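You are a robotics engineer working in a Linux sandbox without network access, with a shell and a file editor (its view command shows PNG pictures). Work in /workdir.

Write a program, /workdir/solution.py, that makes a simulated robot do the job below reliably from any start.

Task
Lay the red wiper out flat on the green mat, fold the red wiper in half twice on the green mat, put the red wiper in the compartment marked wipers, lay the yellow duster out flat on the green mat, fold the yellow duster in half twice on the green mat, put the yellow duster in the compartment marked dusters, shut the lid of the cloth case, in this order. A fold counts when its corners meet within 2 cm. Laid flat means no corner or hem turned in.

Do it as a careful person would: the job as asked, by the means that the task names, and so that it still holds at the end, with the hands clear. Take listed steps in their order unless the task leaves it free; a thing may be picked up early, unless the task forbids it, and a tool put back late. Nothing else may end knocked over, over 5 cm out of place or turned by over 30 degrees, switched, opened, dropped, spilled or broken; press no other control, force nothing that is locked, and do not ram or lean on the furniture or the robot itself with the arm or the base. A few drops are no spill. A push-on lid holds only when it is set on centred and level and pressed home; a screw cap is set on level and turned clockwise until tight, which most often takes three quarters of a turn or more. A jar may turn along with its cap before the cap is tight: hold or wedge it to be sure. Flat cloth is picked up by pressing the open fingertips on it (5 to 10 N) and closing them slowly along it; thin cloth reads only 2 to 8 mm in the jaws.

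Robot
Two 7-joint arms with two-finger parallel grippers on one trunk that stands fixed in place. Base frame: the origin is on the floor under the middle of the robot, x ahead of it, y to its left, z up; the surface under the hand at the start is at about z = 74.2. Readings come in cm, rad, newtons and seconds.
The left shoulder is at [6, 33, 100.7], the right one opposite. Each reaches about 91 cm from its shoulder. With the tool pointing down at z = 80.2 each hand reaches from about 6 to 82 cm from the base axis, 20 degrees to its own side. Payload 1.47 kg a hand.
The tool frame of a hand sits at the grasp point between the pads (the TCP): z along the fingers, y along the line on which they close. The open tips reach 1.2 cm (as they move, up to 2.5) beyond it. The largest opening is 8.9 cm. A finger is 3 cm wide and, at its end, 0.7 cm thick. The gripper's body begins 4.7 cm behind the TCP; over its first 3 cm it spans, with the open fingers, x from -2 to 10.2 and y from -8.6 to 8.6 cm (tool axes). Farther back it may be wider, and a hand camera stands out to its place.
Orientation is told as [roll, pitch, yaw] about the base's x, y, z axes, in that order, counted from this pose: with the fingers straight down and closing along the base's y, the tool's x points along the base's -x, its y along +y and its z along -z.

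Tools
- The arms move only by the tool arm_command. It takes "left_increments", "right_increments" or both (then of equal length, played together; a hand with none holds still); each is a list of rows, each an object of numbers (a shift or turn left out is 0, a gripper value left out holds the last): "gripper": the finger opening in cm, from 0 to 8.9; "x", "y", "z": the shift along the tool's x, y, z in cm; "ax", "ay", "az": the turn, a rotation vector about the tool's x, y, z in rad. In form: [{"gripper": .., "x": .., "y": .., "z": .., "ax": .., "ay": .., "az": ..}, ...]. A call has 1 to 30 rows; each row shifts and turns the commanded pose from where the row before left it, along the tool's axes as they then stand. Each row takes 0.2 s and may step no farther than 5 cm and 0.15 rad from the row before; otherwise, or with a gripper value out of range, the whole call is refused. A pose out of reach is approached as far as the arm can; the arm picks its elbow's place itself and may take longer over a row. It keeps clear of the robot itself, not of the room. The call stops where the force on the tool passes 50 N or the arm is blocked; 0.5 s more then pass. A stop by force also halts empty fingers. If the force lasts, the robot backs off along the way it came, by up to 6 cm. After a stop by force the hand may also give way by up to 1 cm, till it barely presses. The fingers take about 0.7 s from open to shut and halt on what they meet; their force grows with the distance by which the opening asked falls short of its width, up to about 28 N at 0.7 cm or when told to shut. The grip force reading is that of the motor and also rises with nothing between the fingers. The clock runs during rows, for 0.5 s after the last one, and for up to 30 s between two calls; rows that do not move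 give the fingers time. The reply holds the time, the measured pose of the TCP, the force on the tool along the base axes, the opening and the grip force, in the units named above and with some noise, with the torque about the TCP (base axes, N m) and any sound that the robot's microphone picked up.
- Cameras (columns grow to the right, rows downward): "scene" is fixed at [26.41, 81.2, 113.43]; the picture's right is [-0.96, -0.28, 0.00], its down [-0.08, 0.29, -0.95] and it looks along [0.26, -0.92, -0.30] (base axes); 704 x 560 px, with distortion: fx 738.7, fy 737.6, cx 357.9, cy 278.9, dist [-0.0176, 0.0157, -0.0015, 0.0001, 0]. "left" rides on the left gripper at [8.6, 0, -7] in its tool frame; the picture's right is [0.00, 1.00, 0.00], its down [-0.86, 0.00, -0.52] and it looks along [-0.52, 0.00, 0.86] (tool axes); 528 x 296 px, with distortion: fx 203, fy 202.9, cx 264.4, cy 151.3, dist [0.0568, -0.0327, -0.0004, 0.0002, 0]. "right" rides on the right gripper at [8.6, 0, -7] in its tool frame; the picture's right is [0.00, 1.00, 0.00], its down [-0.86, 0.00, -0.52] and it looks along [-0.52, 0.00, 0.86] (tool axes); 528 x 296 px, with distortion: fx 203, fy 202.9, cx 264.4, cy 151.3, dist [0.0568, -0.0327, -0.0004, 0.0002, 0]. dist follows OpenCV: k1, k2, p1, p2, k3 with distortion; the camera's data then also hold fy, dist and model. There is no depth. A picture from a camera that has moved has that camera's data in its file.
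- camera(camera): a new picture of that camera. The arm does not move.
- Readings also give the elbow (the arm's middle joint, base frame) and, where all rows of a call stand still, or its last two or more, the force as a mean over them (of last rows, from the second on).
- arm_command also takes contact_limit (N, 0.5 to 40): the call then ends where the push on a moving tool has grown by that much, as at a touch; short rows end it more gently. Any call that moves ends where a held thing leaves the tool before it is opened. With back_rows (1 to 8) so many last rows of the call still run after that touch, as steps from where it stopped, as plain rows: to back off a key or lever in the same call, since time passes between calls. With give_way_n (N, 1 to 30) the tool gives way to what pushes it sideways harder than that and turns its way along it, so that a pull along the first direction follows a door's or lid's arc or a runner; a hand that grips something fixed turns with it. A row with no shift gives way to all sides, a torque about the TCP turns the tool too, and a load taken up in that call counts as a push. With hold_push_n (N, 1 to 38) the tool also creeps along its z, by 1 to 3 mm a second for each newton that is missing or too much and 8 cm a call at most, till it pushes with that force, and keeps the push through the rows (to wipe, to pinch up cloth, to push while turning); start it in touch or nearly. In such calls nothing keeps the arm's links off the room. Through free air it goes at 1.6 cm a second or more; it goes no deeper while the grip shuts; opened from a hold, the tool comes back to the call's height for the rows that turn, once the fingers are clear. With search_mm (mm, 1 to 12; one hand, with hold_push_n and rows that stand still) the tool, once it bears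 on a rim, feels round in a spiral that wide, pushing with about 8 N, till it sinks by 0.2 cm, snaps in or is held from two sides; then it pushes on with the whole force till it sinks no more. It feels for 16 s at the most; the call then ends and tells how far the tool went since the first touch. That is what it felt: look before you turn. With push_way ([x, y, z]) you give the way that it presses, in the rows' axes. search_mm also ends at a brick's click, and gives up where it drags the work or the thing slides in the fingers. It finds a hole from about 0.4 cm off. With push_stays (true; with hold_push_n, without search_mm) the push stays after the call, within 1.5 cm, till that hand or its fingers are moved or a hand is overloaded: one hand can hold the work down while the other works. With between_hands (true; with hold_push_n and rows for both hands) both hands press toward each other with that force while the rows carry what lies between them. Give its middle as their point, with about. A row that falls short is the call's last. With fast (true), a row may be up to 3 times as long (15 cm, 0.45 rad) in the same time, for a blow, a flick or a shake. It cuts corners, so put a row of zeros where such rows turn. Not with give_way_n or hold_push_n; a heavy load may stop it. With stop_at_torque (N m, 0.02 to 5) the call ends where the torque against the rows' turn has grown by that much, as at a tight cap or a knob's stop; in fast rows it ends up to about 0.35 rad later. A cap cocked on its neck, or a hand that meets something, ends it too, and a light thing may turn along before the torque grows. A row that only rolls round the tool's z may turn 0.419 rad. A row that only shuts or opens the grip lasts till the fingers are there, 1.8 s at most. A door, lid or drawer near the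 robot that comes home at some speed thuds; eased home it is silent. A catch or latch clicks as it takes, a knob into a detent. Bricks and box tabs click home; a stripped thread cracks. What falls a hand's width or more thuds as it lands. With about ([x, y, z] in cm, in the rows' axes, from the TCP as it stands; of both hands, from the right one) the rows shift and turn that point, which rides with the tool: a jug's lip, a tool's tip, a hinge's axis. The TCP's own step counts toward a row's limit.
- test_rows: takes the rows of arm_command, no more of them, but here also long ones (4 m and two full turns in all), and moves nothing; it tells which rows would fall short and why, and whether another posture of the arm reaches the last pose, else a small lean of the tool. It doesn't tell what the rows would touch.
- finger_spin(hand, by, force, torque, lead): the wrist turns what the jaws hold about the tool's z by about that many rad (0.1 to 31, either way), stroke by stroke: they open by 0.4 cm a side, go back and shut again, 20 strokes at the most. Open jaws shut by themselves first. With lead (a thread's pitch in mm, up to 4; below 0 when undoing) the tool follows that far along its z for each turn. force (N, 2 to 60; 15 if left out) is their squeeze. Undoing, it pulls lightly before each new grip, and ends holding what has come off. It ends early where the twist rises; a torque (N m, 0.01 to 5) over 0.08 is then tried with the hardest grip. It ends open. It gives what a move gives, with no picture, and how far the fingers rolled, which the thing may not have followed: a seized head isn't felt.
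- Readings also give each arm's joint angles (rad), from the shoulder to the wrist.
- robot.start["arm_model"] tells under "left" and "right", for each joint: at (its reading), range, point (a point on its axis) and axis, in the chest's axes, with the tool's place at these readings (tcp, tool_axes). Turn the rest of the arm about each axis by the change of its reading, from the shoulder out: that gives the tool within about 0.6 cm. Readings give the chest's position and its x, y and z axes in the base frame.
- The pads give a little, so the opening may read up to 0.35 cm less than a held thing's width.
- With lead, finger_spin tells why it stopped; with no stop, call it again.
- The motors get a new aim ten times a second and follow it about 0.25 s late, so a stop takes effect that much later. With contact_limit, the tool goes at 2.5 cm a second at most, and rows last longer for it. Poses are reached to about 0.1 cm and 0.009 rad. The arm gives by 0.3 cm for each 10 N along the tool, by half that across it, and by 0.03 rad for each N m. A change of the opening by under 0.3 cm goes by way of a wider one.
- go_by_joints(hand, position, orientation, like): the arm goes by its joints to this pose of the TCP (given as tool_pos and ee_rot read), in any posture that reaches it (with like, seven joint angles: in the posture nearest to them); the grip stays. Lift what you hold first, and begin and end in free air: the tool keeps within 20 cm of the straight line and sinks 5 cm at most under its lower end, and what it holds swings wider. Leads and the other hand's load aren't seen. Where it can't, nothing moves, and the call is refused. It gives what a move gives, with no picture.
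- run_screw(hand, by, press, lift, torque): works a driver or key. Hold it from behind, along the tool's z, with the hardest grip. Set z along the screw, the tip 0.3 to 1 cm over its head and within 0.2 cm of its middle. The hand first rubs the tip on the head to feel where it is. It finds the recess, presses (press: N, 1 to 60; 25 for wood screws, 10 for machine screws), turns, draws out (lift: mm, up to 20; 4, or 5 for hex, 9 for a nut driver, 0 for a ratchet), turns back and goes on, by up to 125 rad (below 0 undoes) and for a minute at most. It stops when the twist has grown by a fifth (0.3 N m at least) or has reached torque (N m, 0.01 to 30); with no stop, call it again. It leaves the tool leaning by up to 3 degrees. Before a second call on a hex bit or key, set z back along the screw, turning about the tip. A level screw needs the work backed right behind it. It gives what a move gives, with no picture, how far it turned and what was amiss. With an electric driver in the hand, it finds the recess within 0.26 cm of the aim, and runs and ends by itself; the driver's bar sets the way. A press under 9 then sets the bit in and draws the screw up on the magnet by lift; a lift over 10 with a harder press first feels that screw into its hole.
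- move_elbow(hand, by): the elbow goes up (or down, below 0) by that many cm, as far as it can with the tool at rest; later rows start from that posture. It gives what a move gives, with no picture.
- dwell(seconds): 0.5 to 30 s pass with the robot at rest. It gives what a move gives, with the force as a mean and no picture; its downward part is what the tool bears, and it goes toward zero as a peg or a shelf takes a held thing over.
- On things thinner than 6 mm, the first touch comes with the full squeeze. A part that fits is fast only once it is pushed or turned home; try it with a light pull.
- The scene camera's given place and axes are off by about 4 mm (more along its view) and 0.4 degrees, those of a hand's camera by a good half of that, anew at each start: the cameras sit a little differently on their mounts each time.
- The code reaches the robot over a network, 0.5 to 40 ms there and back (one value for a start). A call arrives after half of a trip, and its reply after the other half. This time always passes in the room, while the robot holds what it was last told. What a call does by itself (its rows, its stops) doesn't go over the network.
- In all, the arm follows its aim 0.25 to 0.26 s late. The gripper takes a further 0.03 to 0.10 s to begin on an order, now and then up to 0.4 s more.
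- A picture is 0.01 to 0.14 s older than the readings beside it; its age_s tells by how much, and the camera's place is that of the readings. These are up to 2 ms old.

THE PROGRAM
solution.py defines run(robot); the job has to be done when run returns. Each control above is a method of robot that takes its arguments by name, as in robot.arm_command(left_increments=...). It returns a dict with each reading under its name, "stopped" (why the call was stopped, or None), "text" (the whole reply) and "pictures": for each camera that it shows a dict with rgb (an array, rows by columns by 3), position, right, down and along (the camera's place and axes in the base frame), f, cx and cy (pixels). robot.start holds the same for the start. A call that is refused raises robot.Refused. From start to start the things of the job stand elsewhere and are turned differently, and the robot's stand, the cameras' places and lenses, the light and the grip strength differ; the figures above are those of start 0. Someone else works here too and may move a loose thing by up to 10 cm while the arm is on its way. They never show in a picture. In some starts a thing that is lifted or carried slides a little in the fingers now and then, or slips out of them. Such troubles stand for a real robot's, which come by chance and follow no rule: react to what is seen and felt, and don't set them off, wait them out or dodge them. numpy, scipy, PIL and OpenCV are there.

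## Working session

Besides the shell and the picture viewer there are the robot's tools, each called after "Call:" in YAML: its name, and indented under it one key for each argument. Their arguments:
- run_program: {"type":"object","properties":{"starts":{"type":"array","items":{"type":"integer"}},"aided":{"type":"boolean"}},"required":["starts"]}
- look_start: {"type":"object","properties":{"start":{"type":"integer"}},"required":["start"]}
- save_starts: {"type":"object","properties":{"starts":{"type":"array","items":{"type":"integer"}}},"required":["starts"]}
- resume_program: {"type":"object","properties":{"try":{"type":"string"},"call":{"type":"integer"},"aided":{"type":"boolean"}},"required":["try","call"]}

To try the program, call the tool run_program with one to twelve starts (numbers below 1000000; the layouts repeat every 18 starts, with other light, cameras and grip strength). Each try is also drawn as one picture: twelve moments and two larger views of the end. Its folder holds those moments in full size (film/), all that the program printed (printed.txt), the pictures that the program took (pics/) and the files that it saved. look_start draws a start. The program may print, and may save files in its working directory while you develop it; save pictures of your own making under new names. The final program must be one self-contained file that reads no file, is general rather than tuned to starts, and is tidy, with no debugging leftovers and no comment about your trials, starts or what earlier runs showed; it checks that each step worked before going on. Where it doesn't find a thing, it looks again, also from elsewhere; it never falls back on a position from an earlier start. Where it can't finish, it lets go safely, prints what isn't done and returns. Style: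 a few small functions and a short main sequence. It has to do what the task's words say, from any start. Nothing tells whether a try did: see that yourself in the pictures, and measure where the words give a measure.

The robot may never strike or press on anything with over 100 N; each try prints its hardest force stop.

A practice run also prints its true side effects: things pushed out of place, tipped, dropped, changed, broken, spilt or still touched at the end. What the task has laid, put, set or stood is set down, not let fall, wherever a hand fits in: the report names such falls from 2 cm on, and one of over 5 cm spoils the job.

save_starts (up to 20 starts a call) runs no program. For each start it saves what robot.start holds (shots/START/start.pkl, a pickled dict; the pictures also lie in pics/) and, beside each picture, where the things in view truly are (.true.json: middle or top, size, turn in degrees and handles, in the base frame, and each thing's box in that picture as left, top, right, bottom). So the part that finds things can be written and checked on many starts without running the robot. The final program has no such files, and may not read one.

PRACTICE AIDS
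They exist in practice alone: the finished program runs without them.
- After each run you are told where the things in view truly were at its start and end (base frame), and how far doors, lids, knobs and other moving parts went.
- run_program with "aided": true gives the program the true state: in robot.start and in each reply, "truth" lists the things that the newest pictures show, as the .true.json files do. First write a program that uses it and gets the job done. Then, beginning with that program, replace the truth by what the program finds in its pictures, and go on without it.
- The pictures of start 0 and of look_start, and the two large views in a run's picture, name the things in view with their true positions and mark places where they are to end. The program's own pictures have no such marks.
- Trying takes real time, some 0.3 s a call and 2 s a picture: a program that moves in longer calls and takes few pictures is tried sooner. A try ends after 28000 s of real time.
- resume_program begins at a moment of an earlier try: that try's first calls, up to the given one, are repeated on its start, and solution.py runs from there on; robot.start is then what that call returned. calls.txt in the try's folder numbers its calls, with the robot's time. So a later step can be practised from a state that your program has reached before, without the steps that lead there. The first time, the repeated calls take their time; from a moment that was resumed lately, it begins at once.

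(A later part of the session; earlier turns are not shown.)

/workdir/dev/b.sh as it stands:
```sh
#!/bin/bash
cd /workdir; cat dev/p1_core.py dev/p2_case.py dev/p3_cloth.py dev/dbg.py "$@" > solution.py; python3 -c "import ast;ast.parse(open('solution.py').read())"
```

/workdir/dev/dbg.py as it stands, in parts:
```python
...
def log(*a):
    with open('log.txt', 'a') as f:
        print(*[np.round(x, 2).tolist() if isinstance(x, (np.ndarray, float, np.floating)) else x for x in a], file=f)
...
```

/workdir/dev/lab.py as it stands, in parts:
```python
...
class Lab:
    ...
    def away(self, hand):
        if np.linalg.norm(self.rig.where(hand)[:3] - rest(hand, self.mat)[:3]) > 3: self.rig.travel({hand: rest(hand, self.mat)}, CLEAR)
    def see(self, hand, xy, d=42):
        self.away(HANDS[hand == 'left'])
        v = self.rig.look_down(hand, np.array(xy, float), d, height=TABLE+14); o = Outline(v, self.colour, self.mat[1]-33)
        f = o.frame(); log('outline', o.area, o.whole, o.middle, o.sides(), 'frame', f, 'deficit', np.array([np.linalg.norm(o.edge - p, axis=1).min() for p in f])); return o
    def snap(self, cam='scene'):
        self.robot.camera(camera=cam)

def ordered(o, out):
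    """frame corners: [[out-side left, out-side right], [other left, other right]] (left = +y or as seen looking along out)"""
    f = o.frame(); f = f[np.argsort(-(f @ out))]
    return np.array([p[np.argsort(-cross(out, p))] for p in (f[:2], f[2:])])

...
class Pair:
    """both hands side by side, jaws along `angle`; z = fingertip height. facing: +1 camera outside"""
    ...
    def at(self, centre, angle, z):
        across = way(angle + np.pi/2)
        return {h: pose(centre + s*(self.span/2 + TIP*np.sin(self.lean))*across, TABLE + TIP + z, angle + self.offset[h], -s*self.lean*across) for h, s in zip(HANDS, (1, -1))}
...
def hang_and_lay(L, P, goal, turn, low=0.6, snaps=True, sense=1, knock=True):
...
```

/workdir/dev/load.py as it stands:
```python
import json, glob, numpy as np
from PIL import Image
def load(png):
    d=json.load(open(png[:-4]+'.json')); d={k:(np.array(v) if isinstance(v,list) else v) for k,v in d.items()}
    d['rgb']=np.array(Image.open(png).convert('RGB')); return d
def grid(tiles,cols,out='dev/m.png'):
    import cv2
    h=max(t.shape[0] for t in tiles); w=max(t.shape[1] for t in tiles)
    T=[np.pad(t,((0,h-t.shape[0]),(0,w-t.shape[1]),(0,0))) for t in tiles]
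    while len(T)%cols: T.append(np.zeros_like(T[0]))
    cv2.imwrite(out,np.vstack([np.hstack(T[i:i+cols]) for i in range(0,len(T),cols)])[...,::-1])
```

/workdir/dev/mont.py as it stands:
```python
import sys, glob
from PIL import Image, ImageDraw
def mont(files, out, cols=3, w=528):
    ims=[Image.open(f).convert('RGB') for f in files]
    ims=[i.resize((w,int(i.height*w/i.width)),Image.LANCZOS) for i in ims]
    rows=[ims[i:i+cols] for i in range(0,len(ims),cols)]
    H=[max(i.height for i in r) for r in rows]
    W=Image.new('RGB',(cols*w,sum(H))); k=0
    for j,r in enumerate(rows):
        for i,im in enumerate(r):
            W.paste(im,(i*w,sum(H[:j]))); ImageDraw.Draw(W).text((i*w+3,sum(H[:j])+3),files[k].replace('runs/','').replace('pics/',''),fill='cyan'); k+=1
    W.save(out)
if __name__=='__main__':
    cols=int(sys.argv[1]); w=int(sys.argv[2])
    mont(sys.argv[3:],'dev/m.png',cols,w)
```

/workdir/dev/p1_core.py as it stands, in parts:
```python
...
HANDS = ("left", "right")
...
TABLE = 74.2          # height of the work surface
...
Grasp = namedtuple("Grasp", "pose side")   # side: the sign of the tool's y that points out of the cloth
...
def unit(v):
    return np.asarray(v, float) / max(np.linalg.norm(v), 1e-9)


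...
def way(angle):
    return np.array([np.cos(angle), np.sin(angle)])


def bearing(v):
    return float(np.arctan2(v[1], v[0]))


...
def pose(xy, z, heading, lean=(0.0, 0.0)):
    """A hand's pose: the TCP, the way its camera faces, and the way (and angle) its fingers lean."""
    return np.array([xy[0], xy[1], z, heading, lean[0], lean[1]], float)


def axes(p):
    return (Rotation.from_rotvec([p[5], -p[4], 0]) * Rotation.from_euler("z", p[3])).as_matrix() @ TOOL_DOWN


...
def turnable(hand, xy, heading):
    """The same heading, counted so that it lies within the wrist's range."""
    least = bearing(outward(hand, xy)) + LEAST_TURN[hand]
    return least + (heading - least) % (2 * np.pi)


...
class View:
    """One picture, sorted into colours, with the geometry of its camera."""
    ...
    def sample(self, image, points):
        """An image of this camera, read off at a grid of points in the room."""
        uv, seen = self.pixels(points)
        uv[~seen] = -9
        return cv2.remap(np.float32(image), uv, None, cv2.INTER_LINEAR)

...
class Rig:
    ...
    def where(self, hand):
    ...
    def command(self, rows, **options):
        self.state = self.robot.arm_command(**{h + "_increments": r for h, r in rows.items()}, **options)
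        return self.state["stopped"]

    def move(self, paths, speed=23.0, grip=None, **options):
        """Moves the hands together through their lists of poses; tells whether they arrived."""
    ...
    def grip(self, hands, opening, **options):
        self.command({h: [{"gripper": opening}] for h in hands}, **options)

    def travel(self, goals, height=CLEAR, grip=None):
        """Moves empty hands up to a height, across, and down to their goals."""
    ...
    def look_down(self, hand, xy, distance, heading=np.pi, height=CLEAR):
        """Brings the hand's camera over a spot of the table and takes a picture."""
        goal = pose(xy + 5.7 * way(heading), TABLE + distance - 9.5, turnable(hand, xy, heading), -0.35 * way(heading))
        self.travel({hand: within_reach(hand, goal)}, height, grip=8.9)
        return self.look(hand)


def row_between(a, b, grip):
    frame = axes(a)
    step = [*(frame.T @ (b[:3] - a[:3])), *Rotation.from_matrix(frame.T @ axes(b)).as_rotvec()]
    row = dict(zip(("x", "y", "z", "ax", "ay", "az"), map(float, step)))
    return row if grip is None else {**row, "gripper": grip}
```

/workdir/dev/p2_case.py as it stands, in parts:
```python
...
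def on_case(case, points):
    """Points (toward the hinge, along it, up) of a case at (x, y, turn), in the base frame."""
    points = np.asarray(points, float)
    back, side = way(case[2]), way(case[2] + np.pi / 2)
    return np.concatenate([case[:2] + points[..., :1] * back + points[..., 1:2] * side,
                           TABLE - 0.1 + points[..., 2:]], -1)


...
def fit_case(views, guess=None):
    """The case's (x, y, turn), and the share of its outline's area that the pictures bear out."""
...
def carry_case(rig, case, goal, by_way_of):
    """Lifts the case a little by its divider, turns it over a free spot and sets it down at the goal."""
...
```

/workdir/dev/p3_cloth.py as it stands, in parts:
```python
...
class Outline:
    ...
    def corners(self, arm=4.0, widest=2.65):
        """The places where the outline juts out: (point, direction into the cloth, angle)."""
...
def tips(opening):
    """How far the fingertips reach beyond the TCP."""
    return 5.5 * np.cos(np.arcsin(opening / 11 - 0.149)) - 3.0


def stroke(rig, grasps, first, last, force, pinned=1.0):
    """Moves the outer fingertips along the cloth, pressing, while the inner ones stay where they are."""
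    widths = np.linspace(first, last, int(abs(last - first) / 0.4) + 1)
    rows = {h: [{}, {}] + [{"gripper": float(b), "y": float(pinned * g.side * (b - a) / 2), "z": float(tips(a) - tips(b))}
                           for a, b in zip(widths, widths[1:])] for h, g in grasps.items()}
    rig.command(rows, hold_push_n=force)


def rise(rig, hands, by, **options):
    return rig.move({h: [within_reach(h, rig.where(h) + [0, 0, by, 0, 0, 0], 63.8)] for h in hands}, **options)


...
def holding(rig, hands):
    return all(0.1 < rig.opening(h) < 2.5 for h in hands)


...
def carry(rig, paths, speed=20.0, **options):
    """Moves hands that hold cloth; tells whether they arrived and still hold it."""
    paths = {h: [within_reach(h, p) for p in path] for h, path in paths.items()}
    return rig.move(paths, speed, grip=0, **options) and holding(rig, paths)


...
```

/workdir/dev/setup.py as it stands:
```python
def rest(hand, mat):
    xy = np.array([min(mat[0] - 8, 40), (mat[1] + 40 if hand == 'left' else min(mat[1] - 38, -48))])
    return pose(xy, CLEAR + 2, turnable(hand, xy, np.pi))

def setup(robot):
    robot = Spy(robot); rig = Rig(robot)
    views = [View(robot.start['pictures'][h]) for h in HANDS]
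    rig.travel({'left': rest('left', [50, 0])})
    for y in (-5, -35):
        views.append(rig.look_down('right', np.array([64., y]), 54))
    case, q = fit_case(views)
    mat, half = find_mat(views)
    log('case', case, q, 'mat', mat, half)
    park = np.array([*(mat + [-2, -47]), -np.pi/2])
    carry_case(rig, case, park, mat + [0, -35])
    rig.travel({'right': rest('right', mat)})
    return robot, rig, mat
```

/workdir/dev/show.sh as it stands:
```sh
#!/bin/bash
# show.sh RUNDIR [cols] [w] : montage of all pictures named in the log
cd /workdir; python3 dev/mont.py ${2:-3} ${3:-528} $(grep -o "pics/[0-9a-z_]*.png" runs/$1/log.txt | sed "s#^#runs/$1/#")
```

```bash
cd /workdir; cat > dev/e17.py <<'E'
def run(robot):
    L = Lab(robot, 'yellow', [58.8, -14]); rig = L.rig
    goal = np.array([54., -10])
    o = L.see('right', goal + [2, 0], 38)
    fold, raw = ordered(o, way(1.05))
    O, E = fold.mean(0), raw.mean(0); u = unit(O - E)
    a, b = O - 0.6*u, E - 0.7*u
    c = (a + b)/2; span = np.linalg.norm(a - b); log('span', span)
    P = Pair(c, bearing(u) - np.pi/2, span, 0.0); ps = P.at(c, P.angle, 0.4)
    p = ps['right'] + [*(2.8*u), 0, 0, 0, 0]
    rig.travel({'right': p + [0, 0, 3, 0, 0, 0]}, TABLE + 12, grip=4.0); rig.move({'right': [p]}, 10)
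    rig.command({'right': [{}]*3 + [row_between(p, p + [*(0.4*u), 0, 0, 0, 0], None)]*6 + [{}]}, hold_push_n=5)
    rise(rig, ['right'], 1.5, speed=6)
    rig.travel({h: p + [0, 0, 1, 0, 0, 0] for h, p in ps.items()}, TABLE + 5, grip=4.0); L.snap('right'); L.snap('left')
    rig.move({h: [p] for h, p in ps.items()}, speed=15)
    stroke(rig, {h: Grasp(p, 0) for h, p in ps.items()}, 4.0, 0, 8.0)
    rise(rig, ps, 2.5, speed=5, grip=0)
    L.snap('right'); L.snap('left')
    if not holding(rig, HANDS): return
    goal = np.array([49., -4])
    hang_and_lay(L, P, goal, -P.angle, 0.9, snaps=False, sense=-1)
    o = L.see('right', goal, 24)
    load = np.array([45.5, -35, 0.0])
    carry_case(rig, np.array([56.8, -61, -np.pi/2]), load, np.array([56., -50]))
    v = rig.look_down('right', load[:2] + [0, 6], 45); load, q = fit_case([v], load); log('case', load, q)
    log('MARK')
    o = L.see('right', goal, 26)
    nose, ends = ordered(o, np.array([-1., 0])); u = way(bearing(nose[1] - nose[0]) - np.pi/2); u *= np.sign(u[0]); log('u', u)
    c = nose.mean(0) + 1.1*u
    P = Pair(c, bearing(u), 12.4, 0.07); ps = P.at(c, P.angle, 0.8)
    for p in ps.values(): p[4:] += 0.1*u; p[:2] -= 0.25*u
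    rig.travel({h: p + [0, 0, 1.5, 0, 0, 0] for h, p in ps.items()}, TABLE + 14, grip=3.8); L.snap('right'); L.snap('left')
    rig.move({h: [p] for h, p in ps.items()}, speed=15)
    stroke(rig, {h: Grasp(p, -np.sign(axes(p)[:2, 1] @ u)) for h, p in ps.items()}, 3.8, 0, 8.0)
    rise(rig, ps, 2.5, speed=5, grip=0); L.snap('right'); L.snap('left')
    if not holding(rig, HANDS): return
    a0 = P.angle; c = c + 1.9*u
    carry(rig, P.path([(c + 2*u, a0, 8), (c + 6*u, a0, 14), (c + 8*u, a0, 20)]), 10); L.snap()
    spot = on_case(load, [0, 9.5, 0])[:2]; a1 = load[2]; w = way(a1)
    path = P.path([(spot + 5*w, a1, 20), (spot + 6.5*w, a1, 14), (spot + 6*w, a1, 11), (spot + 1.5*w, a1, 7), (spot - 3*w, a1, 3), (spot - 5*w, a1, 1.6)])
    for h in HANDS:
        for p in path[h]: p[4:] += 0.12*w; p[:2] -= 0.3*w
    carry(rig, {h: p[:1] for h, p in path.items()}, 10); L.snap()
    carry(rig, {h: p[1:] for h, p in path.items()}, 7); L.snap('right')
    rig.grip(HANDS, 2.2)
    rig.move(P.path([(spot - 7*w, a1, 2.3), (spot - 7*w, a1, 12)]), 6)
    L.away('left'); rig.look_down('right', spot, 24, height=TABLE + 14)
E
dev/b.sh dev/setup.py dev/lab.py dev/e17.py
```

```text
(no output)
```

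Call:
resume_program:
  try: "014_start9"
  call: 105
  aided: true

```text
start 9: the program ran to its end; ended at 368 s after 54 calls; force stops 0; side effects: none; picture: runs/020_start9/film.png
truly, at the start (base frame, cm): red wiper middle [45.4, 18.0, 75.9]; green mat top [58.8, -14.0, 74.2], turned -90.0 degrees; compartment marked wipers top [72.1, -13.6, 74.6], turned -167.0 degrees; yellow duster middle [67.2, 21.4, 75.8]; compartment marked dusters top [76.5, -32.0, 74.6], turned -167.0 degrees; cloth case lid middle [61.1, -25.9, 88.9], turned to 110.0 degrees (shut 0.0, open 110.0); cloth case middle [74.3, -22.8, 76.4], turned -167.0 degrees
truly, at the end (base frame, cm): red wiper middle [45.4, 18.0, 75.9]; green mat top [58.8, -14.0, 74.2], turned -90.0 degrees; compartment marked wipers top [46.1, -44.4, 74.6], turned 1.0 degrees; yellow duster middle [45.2, -25.2, 75.4]; compartment marked dusters top [45.9, -25.4, 74.6], turned 1.0 degrees; cloth case middle [46.0, -34.9, 76.4], turned 1.0 degrees; cloth case lid middle [59.5, -34.8, 88.9], turned to 110.0 degrees (shut 0.0, open 110.0)
truly, parts that move: cloth case lid turns from 0 (shut) to 110 (open) degrees: 110 at the start, 110 to 110 on the way, 110 at the end
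```

```bash
cd /workdir; cat runs/020_start9/log.txt | cut -c1-200 | tail -48; dev/show.sh 020_start9 3 600
```

```text
#12 t=288.6 real=138 l:[57.92, -4.53, 76.87] f=[-1.1, 1.4, 8.6] w=0.81 j7=1.677 r:[50.29, -16.78, 76.81] f=[-1.7, -0.2, 8.7] w=0.24 j7=2.431 
#13 t=290.3 real=155 l:[57.69, -4.39, 78.69] f=[0.6, -0.3, -0.1] w=0.2 j7=1.679 r:[50.15, -16.93, 78.79] f=[0.2, 0.0, -0.3] w=0.24 j7=2.438 
#14 pic ['pics/155_right.png']
#15 pic ['pics/156_left.png']
#16 t=292.8 real=179 l:[57.79, -4.31, 93.28] f=[0.1, 0.1, -0.5] w=0.2 j7=1.667 r:[50.05, -16.77, 93.17] f=[-0.7, 0.2, 0.1] w=0.24 j7=2.471 
#17 t=295.1 real=197 l:[59.03, 3.25, 93.16] f=[-0.7, 0.0, 0.2] w=0.2 j7=2.061 r:[58.95, -11.3, 93.27] f=[0.5, 0.3, -0.8] w=0.19 j7=1.963 
#18 t=298.4 real=232 l:[43.15, 3.29, 78.01] f=[2.8, 0.1, 4.4] w=0.2 j7=2.239 r:[42.93, -11.41, 77.69] f=[1.0, 1.2, -0.6] w=0.22 j7=2.112 
#19 t=300.2 real=250 l:[43.16, 3.28, 78.09] f=[-0.2, -0.1, -0.1] w=1.9 j7=2.241 r:[42.93, -11.42, 77.68] f=[0.3, 0.8, 1.1] w=1.91 j7=2.112 
#20 t=302.5 real=264 l:[38.89, 3.38, 84.4] f=[-0.3, -0.3, 0.8] w=1.9 j7=2.299 r:[39.0, -11.35, 84.68] f=[-0.6, 0.1, 0.0] w=1.91 j7=2.147 
#21 t=306.6 real=271 l:[40.01, 25.94, 110.27] f=[-0.1, 0.2, 0.5] w=1.9 j7=0.405 
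#22 t=310.3 real=277 r:[43.37, -3.98, 88.72] f=[-0.5, -0.7, 0.4] w=8.87 j7=1.066 
#23 pic ['pics/165_right.png']
outline 231.92 True [47.59, -2.77] [15.44, 15.69] frame [[38.87, 3.36], [41.3, -11.03], [56.53, -9.49], [53.65, 5.68]] deficit [0.57, 0.19, 1.15, 0.13]
#24 t=316.1 real=289 r:[56.66, -63.11, 84.23] f=[0.4, 0.9, -0.3] w=2.55 j7=-2.424 
#25 t=317.2 real=292 r:[56.92, -62.93, 78.66] f=[-0.4, 0.7, -0.3] w=2.55 j7=-2.461 
#26 t=318.3 real=295 r:[56.61, -62.94, 78.58] f=[-6.1, 1.5, 2.0] w=0.31 j7=-2.466 
#27 t=323.4 real=307 r:[47.78, -34.99, 79.76] f=[0.1, -0.6, -10.4] w=0.29 j7=-2.78 
#28 t=324.4 real=309 r:[47.59, -34.91, 78.79] f=[-4.0, 0.5, -0.8] w=0.29 j7=-2.787 
#29 t=326.1 real=312 r:[47.57, -34.91, 78.8] f=[1.0, 0.5, 1.0] w=1.97 j7=-2.791 
#30 t=327.0 real=313 r:[47.59, -35.0, 85.81] f=[0.4, 0.4, -0.5] w=1.97 j7=-2.866 
#31 t=333.5 real=326 r:[39.94, -28.94, 109.78] f=[0.1, -0.6, 0.3] w=8.9 j7=0.508 
#32 t=334.2 real=328 r:[39.95, -28.93, 109.79] f=[-0.2, -1.0, -0.6] w=8.9 j7=0.504 
#33 pic ['pics/177_right.png']
case [46.46, -34.77, 0.01] 0.96
MARK
#34 t=336.7 real=334 r:[43.28, -4.07, 90.59] f=[-0.2, -0.1, 0.0] w=8.9 j7=1.084 
#35 pic ['pics/179_right.png']
outline 231.56 True [47.63, -2.77] [15.47, 15.6] frame [[38.92, 3.32], [41.36, -11.03], [56.57, -9.51], [53.67, 5.72]] deficit [0.53, 0.26, 1.19, 0.08]
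u [0.99, 0.17]
#36 t=341.1 real=343 l:[39.74, 2.61, 78.8] f=[0.8, 0.0, -0.2] w=3.8 j7=2.587 r:[42.16, -9.96, 79.17] f=[0.6, -0.2, 0.0] w=3.79 j7=1.735 
#37 pic ['pics/181_right.png']
#38 pic ['pics/182_left.png']
#39 t=341.8 real=349 l:[39.96, 2.69, 77.54] f=[-0.7, -0.1, 0.1] w=3.8 j7=2.59 r:[42.0, -9.98, 77.45] f=[0.3, 1.1, 0.1] w=3.79 j7=1.676 
#40 t=344.5 real=380 l:[41.88, 2.8, 76.92] f=[-3.5, -0.1, 6.8] w=0.72 j7=2.545 r:[43.84, -9.42, 77.13] f=[-2.8, 2.3, 4.6] w=0.66 j7=1.597 
#41 t=345.6 real=391 l:[41.95, 2.96, 79.15] f=[0.4, -0.3, 1.1] w=0.42 j7=2.529 r:[43.89, -9.64, 79.43] f=[0.8, 0.3, 1.3] w=0.6 j7=1.682 
#42 pic ['pics/186_right.png']
#43 pic ['pics/187_left.png']
#44 t=348.5 real=423 l:[49.86, 4.3, 96.74] f=[0.7, -0.4, 0.0] w=0.42 j7=2.283 r:[52.13, -8.32, 96.76] f=[0.3, 0.9, 0.3] w=0.6 j7=1.728 
#45 pic ['pics/189_scene.png']
#46 t=351.8 real=454 l:[50.95, -18.84, 96.7] f=[0.2, -0.2, 0.1] w=0.42 j7=2.506 r:[51.16, -31.58, 96.61] f=[0.2, 0.6, -0.6] w=0.6 j7=1.7 
#47 pic ['pics/191_scene.png']
#48 t=356.3 real=501 l:[40.95, -18.99, 78.46] f=[-0.3, -0.8, 0.0] w=0.46 j7=2.73 r:[41.06, -31.71, 78.39] f=[0.4, 0.8, 0.3] w=0.64 j7=1.548 
#49 pic ['pics/193_right.png']
#50 t=357.2 real=511 l:[40.95, -18.96, 78.35] f=[0.0, -0.2, 0.9] w=2.16 j7=2.728 r:[41.06, -31.71, 78.38] f=[-0.3, 0.0, -0.1] w=2.22 j7=1.548 
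#51 t=359.9 real=527 l:[39.29, -19.07, 88.83] f=[-0.2, -0.3, 0.7] w=2.16 j7=2.628 r:[39.37, -31.76, 88.69] f=[0.9, 0.2, -0.3] w=2.22 j7=1.833 
#52 t=364.1 real=533 l:[40.25, 25.98, 110.32] f=[0.6, 0.3, 0.0] w=2.16 j7=0.284 
#53 t=368.4 real=541 r:[40.65, -25.23, 88.76] f=[0.0, 0.4, -0.7] w=8.9 j7=0.88 
#54 pic ['pics/198_right.png']
```

View /workdir/dev/m.png

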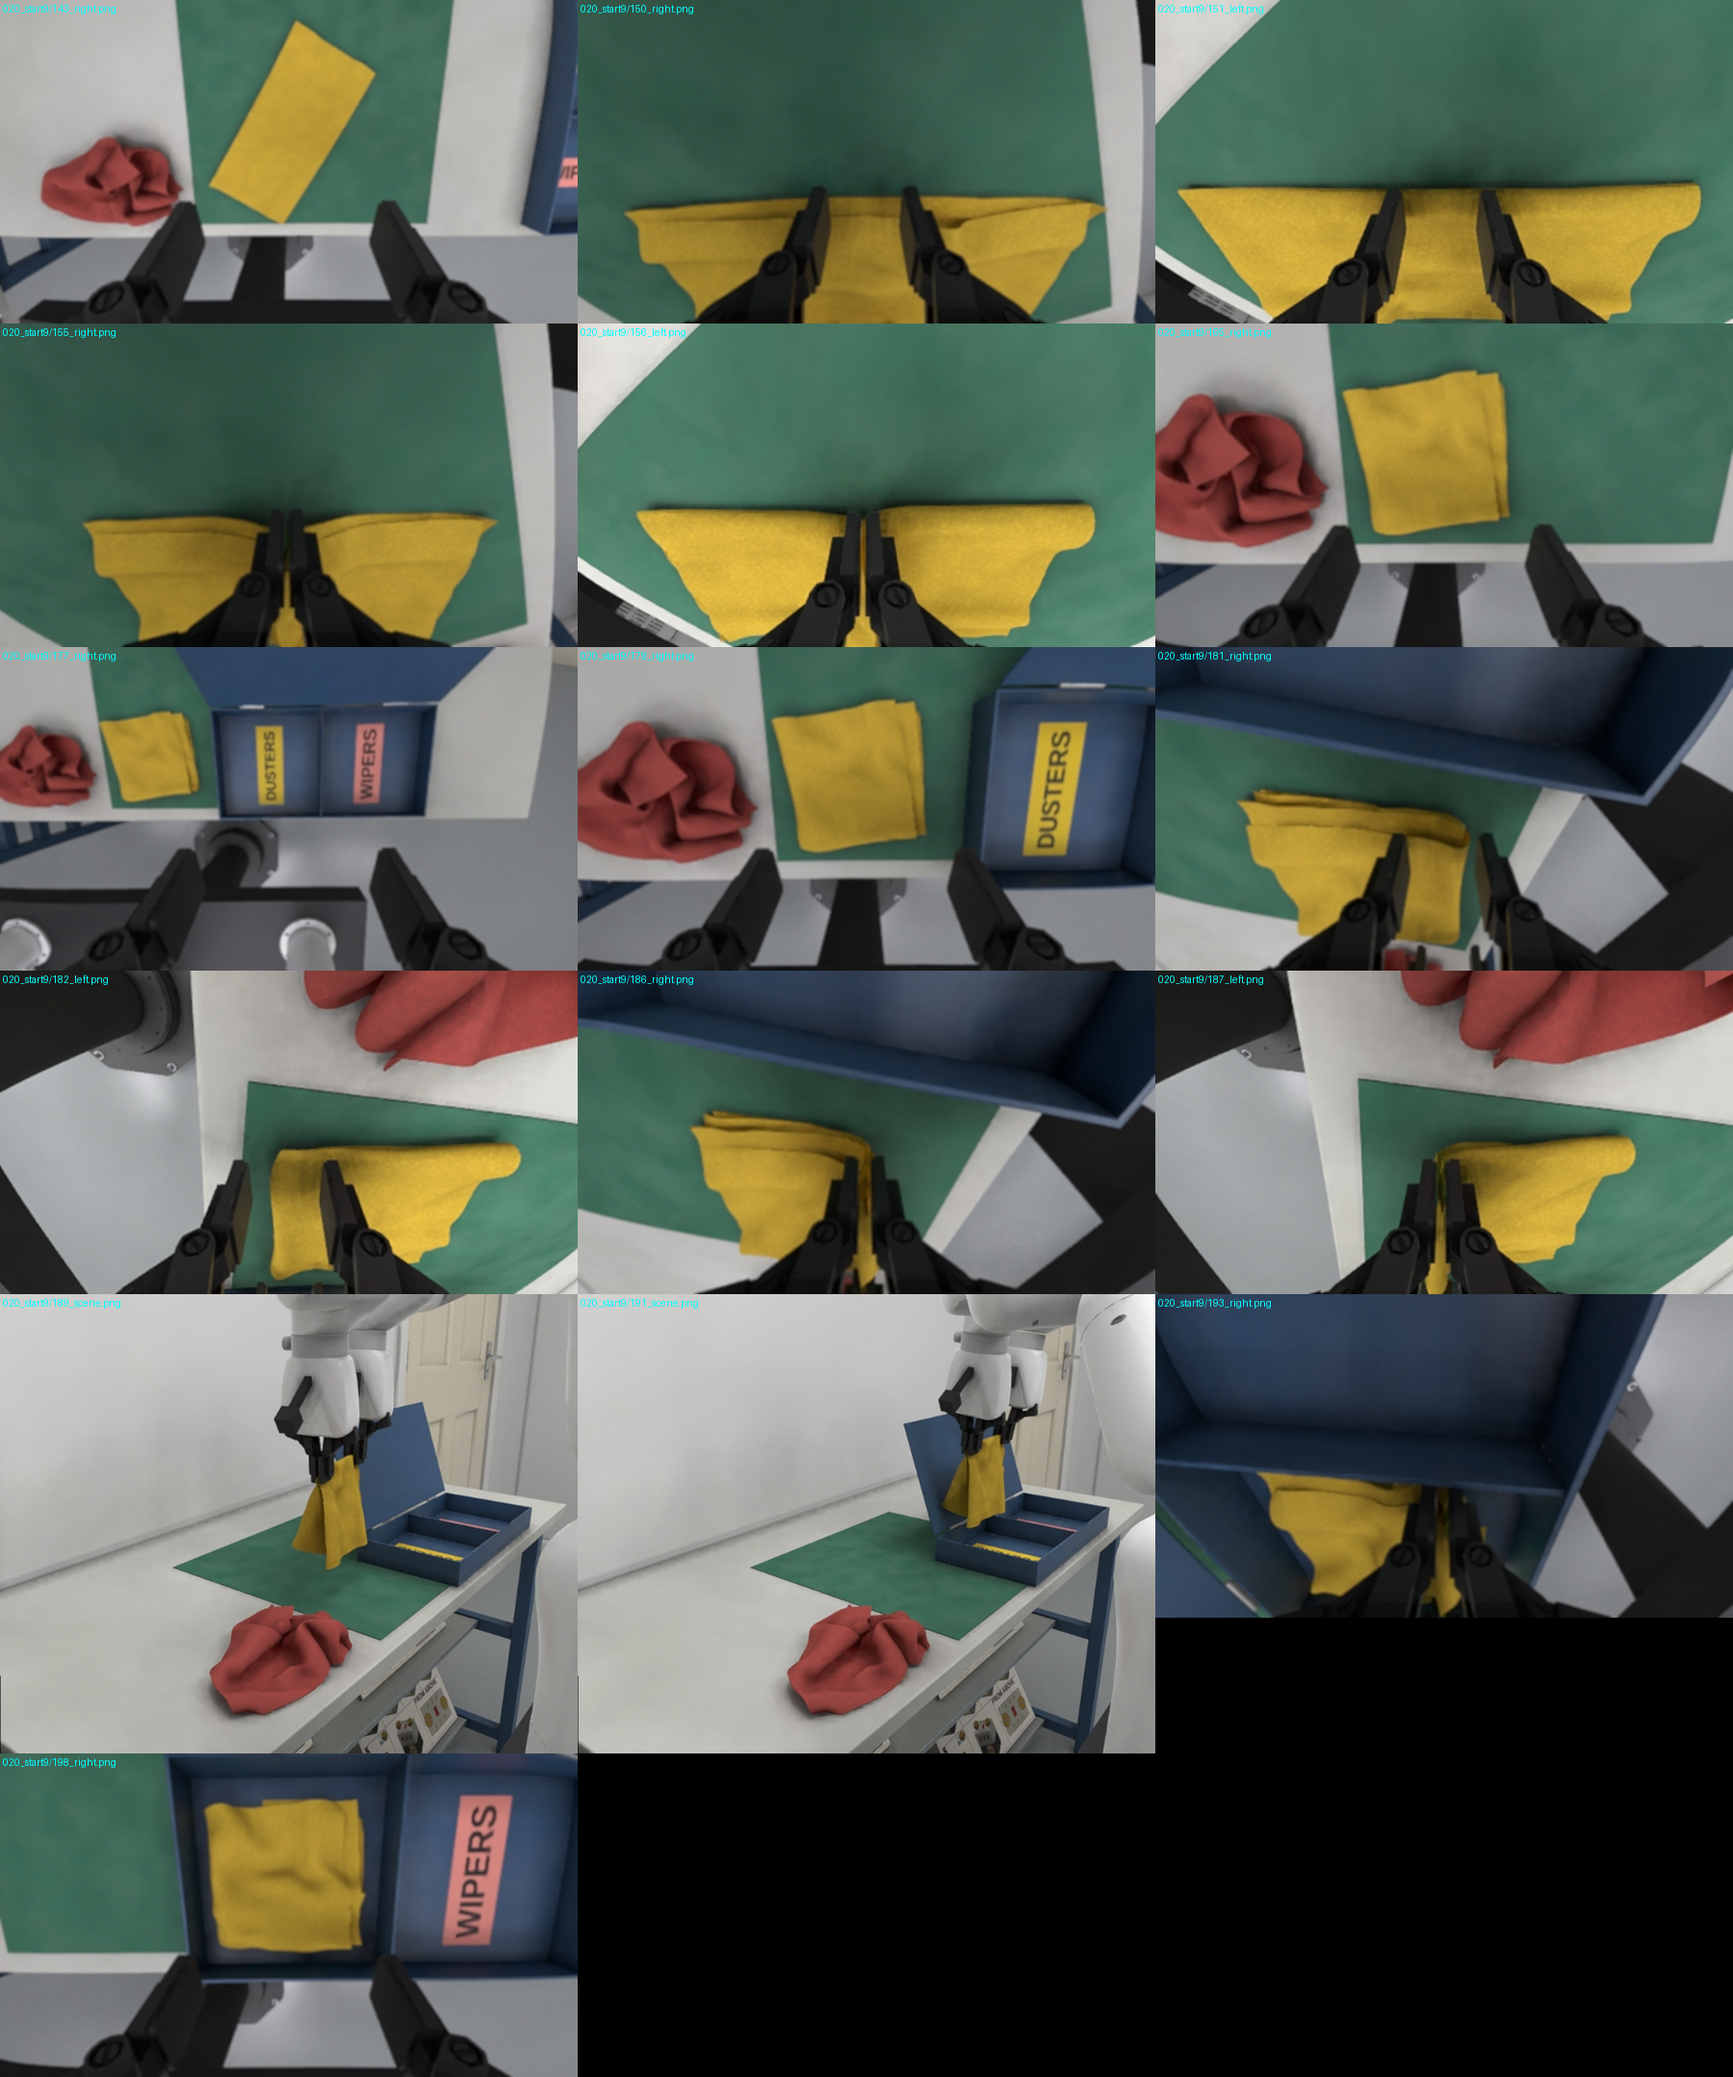

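```bash
cd /workdir
python3 - <<'E'
import cv2,numpy as np
exec(open('dev/load.py').read());exec(open('dev/p1_core.py').read())
def top(f,c,z,R=10,sc=40):
    v=View(load(f)); s=np.arange(R,-R,-1/sc)
    P=np.dstack([c[0]+s[:,None]+0*s[None],c[1]+s[None]+0*s[:,None],np.full((len(s),len(s)),z)])
    im=np.dstack([v.sample(v.camera['rgb'][...,i],P) for i in range(3)])
    g=im.mean(-1,keepdims=True); im=im+1.5*(g-cv2.GaussianBlur(g,(0,0),12)[...,None])
    im=np.uint8(np.clip(im,0,255)).copy()
    for k in range(0,2*R,2): cv2.line(im,(k*sc,0),(k*sc,8),(255,255,255));cv2.line(im,(0,k*sc),(8,k*sc),(255,255,255))
    return im
grid([top('runs/020_start9/pics/165_right.png',(47.6,-2.8),74.7),top('runs/020_start9/pics/198_right.png',(46,-25),75.1)],2)
E
```

```text
(no output)
```

View /workdir/dev/m.png

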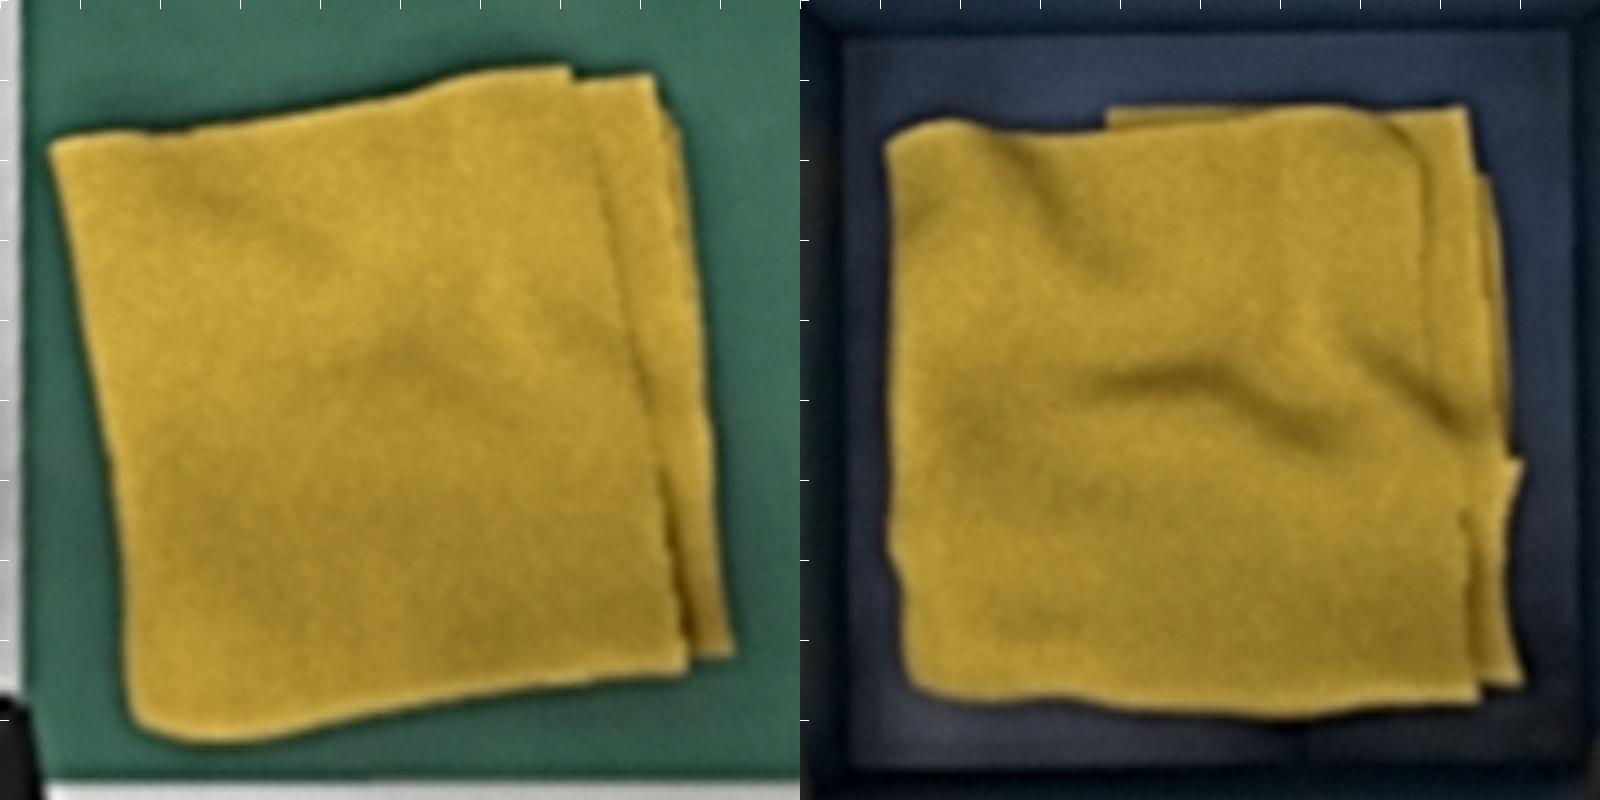

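```bash
cd /workdir
for r in 011 014 017 018; do echo == $r; grep -E "f=\[[-0-9., ]*, [2-9]\.[0-9]\]" runs/${r}_start9/log.txt | cut -c1-190 | head -8; done; cat dev/e13.py dev/e14.py
```

```text
== 011
#6 t=220.9 real=14 l:[37.15, -0.09, 76.82] f=[2.6, -0.4, 2.5] w=0.32 j7=2.602 r:[37.79, -24.36, 76.83] f=[1.8, -0.2, 6.1] w=0.27 j7=1.838 
#14 t=240.3 real=36 l:[68.39, -0.13, 76.84] f=[-1.1, -0.2, 2.3] w=0.25 j7=2.075 r:[68.32, -24.28, 76.66] f=[1.9, -0.6, 1.8] w=0.24 j7=1.599 
#22 t=263.6 real=82 l:[53.22, 0.44, 76.82] f=[-3.5, 0.9, 9.1] w=0.3 j7=2.251 r:[51.75, -24.44, 76.81] f=[0.2, -0.6, 6.7] w=0.33 j7=1.721 
== 014
#6 t=221.1 real=16 l:[37.31, -0.24, 76.82] f=[3.3, 0.8, 4.8] w=0.37 j7=2.618 r:[37.98, -24.36, 76.82] f=[3.2, 0.2, 4.3] w=0.33 j7=1.855 
#13 t=249.3 real=66 l:[50.81, 0.25, 76.82] f=[0.1, 0.0, 7.2] w=0.29 j7=-0.869 r:[50.62, -24.64, 76.82] f=[-0.4, 1.6, 8.0] w=0.28 j7=1.716 
#25 t=281.3 real=142 l:[57.29, -4.99, 76.9] f=[-1.6, 1.1, 9.8] w=0.23 j7=1.648 r:[51.1, -15.46, 76.98] f=[-2.4, -1.1, 8.1] w=0.33 j7=2.374 
== 017
#6 t=221.1 real=15 l:[37.29, -0.25, 76.8] f=[3.7, 1.3, 6.1] w=0.37 j7=2.618 r:[38.2, -24.36, 76.8] f=[4.4, -0.2, 6.3] w=0.31 j7=1.852 
#13 t=244.2 real=51 l:[49.96, 0.06, 76.83] f=[-0.7, -1.7, 6.5] w=0.45 j7=-0.862 r:[49.9, -24.63, 76.82] f=[-1.4, 1.1, 8.6] w=0.32 j7=1.714 
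#18 t=253.9 real=76 l:[46.0, 1.22, 77.43] f=[-1.3, -2.4, 3.7] w=0.25 j7=0.183 r:[67.87, -10.98, 77.46] f=[-0.8, 0.3, 0.2] w=0.27 j7=0.857 
#28 t=278.4 real=113 l:[57.31, -5.83, 77.04] f=[1.9, -1.3, 9.3] w=0.86 j7=1.529 r:[51.01, -15.98, 77.04] f=[0.0, -1.1, 6.3] w=0.25 j7=2.126 
#35 t=288.3 real=144 l:[59.93, -3.74, 77.58] f=[-0.8, -0.2, 2.4] w=0.19 j7=1.981 r:[60.04, -16.11, 77.51] f=[0.6, 0.9, 0.1] w=0.25 j7=1.564 
== 018
#6 t=274.1 real=10 r:[52.79, -12.48, 76.83] f=[-1.1, -2.9, 4.3] w=4.01 j7=2.524 
#12 t=288.5 real=39 l:[57.88, -4.41, 76.88] f=[1.3, -0.5, 6.6] w=0.77 j7=1.677 r:[50.7, -16.06, 76.86] f=[-2.0, -1.4, 10.4] w=0.24 j7=2.456 
#19 t=297.9 real=68 l:[60.01, -3.03, 77.75] f=[-0.7, 0.2, 2.1] w=0.19 j7=2.15 r:[59.95, -16.79, 77.62] f=[-0.9, 1.0, 0.1] w=0.24 j7=1.819 
def run(robot):
    L = Lab(robot, 'yellow', [58.8, -14]); rig = L.rig
    goal = np.array([56., -10])
    o = L.see('right', goal, 40)
    fold, raw = ordered(o, way(1.05))
    O, E = fold.mean(0), raw.mean(0); u = unit(O - E); v = unit(raw[0] - raw[1])
    def test(name, spot, inward, opening, force, pinned=1.0, lean=(0, 0)):
        g = min(grasps('right', spot, inward), key=lambda g: ease('right', g.pose)); g.pose[4:] = lean
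        rig.travel({'right': g.pose + [0, 0, 4, 0, 0, 0]}, TABLE + 8, grip=opening); rig.move({'right': [g.pose]}, 10)
        L.snap('right')
        stroke(rig, {'right': g}, opening, 0, force, pinned); w = rig.opening('right')
        rise(rig, ['right'], 3, speed=6, grip=0); log('TEST', name, w, rig.opening('right'), rig.state['right_grip_force']); L.snap('right')
        rise(rig, ['right'], -2.8, speed=6); stroke(rig, {'right': g}, 0.3, opening, 3, pinned); rise(rig, ['right'], 4)
    test('push4', E + 10*v + 0.8*u, u, 4.0, 7)
    test('push3', E - 10*v + 0.3*u, u, 3.0, 12)
    test('onfold', O - 0.2*u, v, 4.0, 8, 0)
    o = L.see('right', goal, 36)
def run(robot):
    L = Lab(robot, 'yellow', [58.8, -14]); rig = L.rig
    goal = np.array([56., -10])
    o = L.see('right', goal, 40)
    fold, raw = ordered(o, way(1.05))
    O, E = fold.mean(0), raw.mean(0); u = unit(O - E); v = unit(raw[0] - raw[1])
    def test(name, spot, opening, force, lean=0.):
        p = pose(spot - u*TIP*np.sin(lean), PINCH_Z + 0.2 + lean, turnable('right', spot, bearing(u)), lean*u); g = Grasp(p, 0)
        rig.travel({'right': g.pose + [0, 0, 4, 0, 0, 0]}, TABLE + 8, grip=opening); rig.move({'right': [g.pose]}, 10)
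        rig.command({'right': [{}]*4}, hold_push_n=force)
        stroke(rig, {'right': g}, opening, 0, force, 0); w = rig.opening('right')
        rise(rig, ['right'], 3, speed=6); log('TEST', name, w, rig.opening('right'), rig.state['right_grip_force']); L.snap('right')
        rise(rig, ['right'], -2.5, speed=6); stroke(rig, {'right': g}, 0.3, opening + 1, 6, 0); rise(rig, ['right'], 4)
    test('hard20', E + 9.5*v + 1.0*u, 4.0, 20)
    test('corner15', E - 9.5*v + 2.2*u, 4.0, 15, 0.3)
    test('hard35', E + 0.3*u, 4.0, 35)
    o = L.see('right', goal, 36)
```

```bash
cd /workdir; cat > dev/e18.py <<'E'
def rub(rig, hand, p, shift, force=5):
    rig.move({hand: [p]}, 10); n = int(np.linalg.norm(shift)/0.4) + 1
    rig.command({hand: [{}]*3 + [row_between(p, p + [*(shift/n), 0, 0, 0, 0], None)]*n + [{}]}, hold_push_n=force)
def run(robot):
    L = Lab(robot, 'yellow', [58.8, -14]); rig = L.rig
    p = pose([45., 14.], TABLE + 6, turnable('left', [45., 14.], np.pi))
    rig.travel({'left': p + [0, 0, 4, 0, 0, 0]}, grip=0.3); rig.move({'left': [p]}, 10)
    rig.command({'left': [{}]*12}, hold_push_n=10)
    for k in range(3): rig.command({'left': [row_between(p, p + [0, 0.4, 0, 0, 0, 0], None)]*5}, hold_push_n=10)
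    rise(rig, ['left'], 8)
    goal = np.array([54., -10])
    o = L.see('right', goal + [2, 0], 38)
    fold, raw = ordered(o, way(1.05))
    O, E = fold.mean(0), raw.mean(0); u = unit(O - E); U = np.array([*u, 0, 0, 0, 0]); Z = np.array([0, 0, 1., 0, 0, 0])
    a, b = O - 0.6*u, E - 0.7*u
    c = (a + b)/2; span = np.linalg.norm(a - b); log('span', span)
    P = Pair(c, bearing(u) - np.pi/2, span, 0.0); ps = P.at(c, P.angle, 0.4)
    p = ps['right'] + 2.8*U
    rig.travel({'right': p + 3*Z}, TABLE + 12, grip=4.4); rub(rig, 'right', p, 2.4*u)
    rise(rig, ['right'], 1.5, speed=6)
    rig.travel({h: p + Z for h, p in ps.items()}, TABLE + 5, grip=4.4); L.snap('right')
    rig.move({h: [p] for h, p in ps.items()}, speed=15)
    stroke(rig, {h: Grasp(p, 0) for h, p in ps.items()}, 4.4, 0, 8.0); L.snap('right')
    rig.move({'right': [ps['right'] + 0.2*Z]}, 5); rig.grip(['right'], 4.0); L.snap('right')
    log('MARK')
    rig.move({'right': [ps['right'] + 0.8*Z, ps['right'] + 0.8*Z + 2.2*U]}, 5); L.snap('right')
    rub(rig, 'right', ps['right'] + 2.2*U + 0.1*Z, -2.3*u); L.snap('right')
    here = rig.where('right')
    rig.move({'right': [here + 0.8*Z, ps['right'] + 0.6*Z + 1.9*U, ps['right'] + 0.15*Z + 1.9*U]}, 5); L.snap('right')
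    rig.command({'right': [{'gripper': float(w), 'z': float(tips(w + 0.5) - tips(w))} for w in np.arange(3.5, -0.1, -0.5)]})
    rig.grip(HANDS, 0); L.snap('right')
    P = Pair(c + 0.95*u, P.angle, span - 1.9, 0.0)
    rise(rig, ps, 2.5, speed=5, grip=0)
    L.snap('right'); L.snap('left')
    if not holding(rig, HANDS): return
    goal = np.array([49., -4])
    hang_and_lay(L, P, goal, -P.angle, 0.9, sense=-1)
    o = L.see('right', goal, 24)
E
dev/b.sh dev/setup.py dev/lab.py dev/e18.py
cat > dev/top.py <<'E'
# top.py z x y pic [x y pic ...]: sharpened top views, 40 px/cm, ticks every 2 cm
import sys
exec(open('dev/load.py').read());exec(open('dev/p1_core.py').read())
def top(f,c,z,R=10,sc=40):
    v=View(load(f)); s=np.arange(R,-R,-1/sc)
    P=np.dstack([c[0]+s[:,None]+0*s[None],c[1]+s[None]+0*s[:,None],np.full((len(s),len(s)),z)])
    im=np.dstack([v.sample(v.camera['rgb'][...,i],P) for i in range(3)])
    g=im.mean(-1,keepdims=True); im=im+1.5*(g-cv2.GaussianBlur(g,(0,0),sc*.3)[...,None])
    im=np.uint8(np.clip(im,0,255)).copy()
    for k in range(0,2*R,2): cv2.line(im,(k*sc,0),(k*sc,8),(255,255,255));cv2.line(im,(0,k*sc),(8,k*sc),(255,255,255))
    return im
if __name__=='__main__':
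    a=sys.argv[2:]; grid([top(a[i+2],(float(a[i]),float(a[i+1])),float(sys.argv[1])) for i in range(0,len(a),3)],2)
E
```

```text
(no output)
```

Call:
resume_program:
  try: "014_start9"
  call: 105
  aided: true

```text
start 9: the program ran to its end; ended at 344 s after 45 calls; force stops 0; side effects: none; picture: runs/021_start9/film.png
truly, at the start (base frame, cm): red wiper middle [45.4, 18.0, 75.9]; green mat top [58.8, -14.0, 74.2], turned -90.0 degrees; compartment marked wipers top [72.1, -13.6, 74.6], turned -167.0 degrees; yellow duster middle [67.2, 21.4, 75.8]; compartment marked dusters top [76.5, -32.0, 74.6], turned -167.0 degrees; cloth case lid middle [61.1, -25.9, 88.9], turned to 110.0 degrees (shut 0.0, open 110.0); cloth case middle [74.3, -22.8, 76.4], turned -167.0 degrees
truly, at the end (base frame, cm): red wiper middle [45.4, 23.5, 75.6]; green mat top [58.8, -14.0, 74.2], turned -90.0 degrees; yellow duster middle [48.6, -4.2, 74.9]
truly, parts that move: cloth case lid turns from 0 (shut) to 110 (open) degrees: 110 at the start, 110 to 110 on the way, 110 at the end
```

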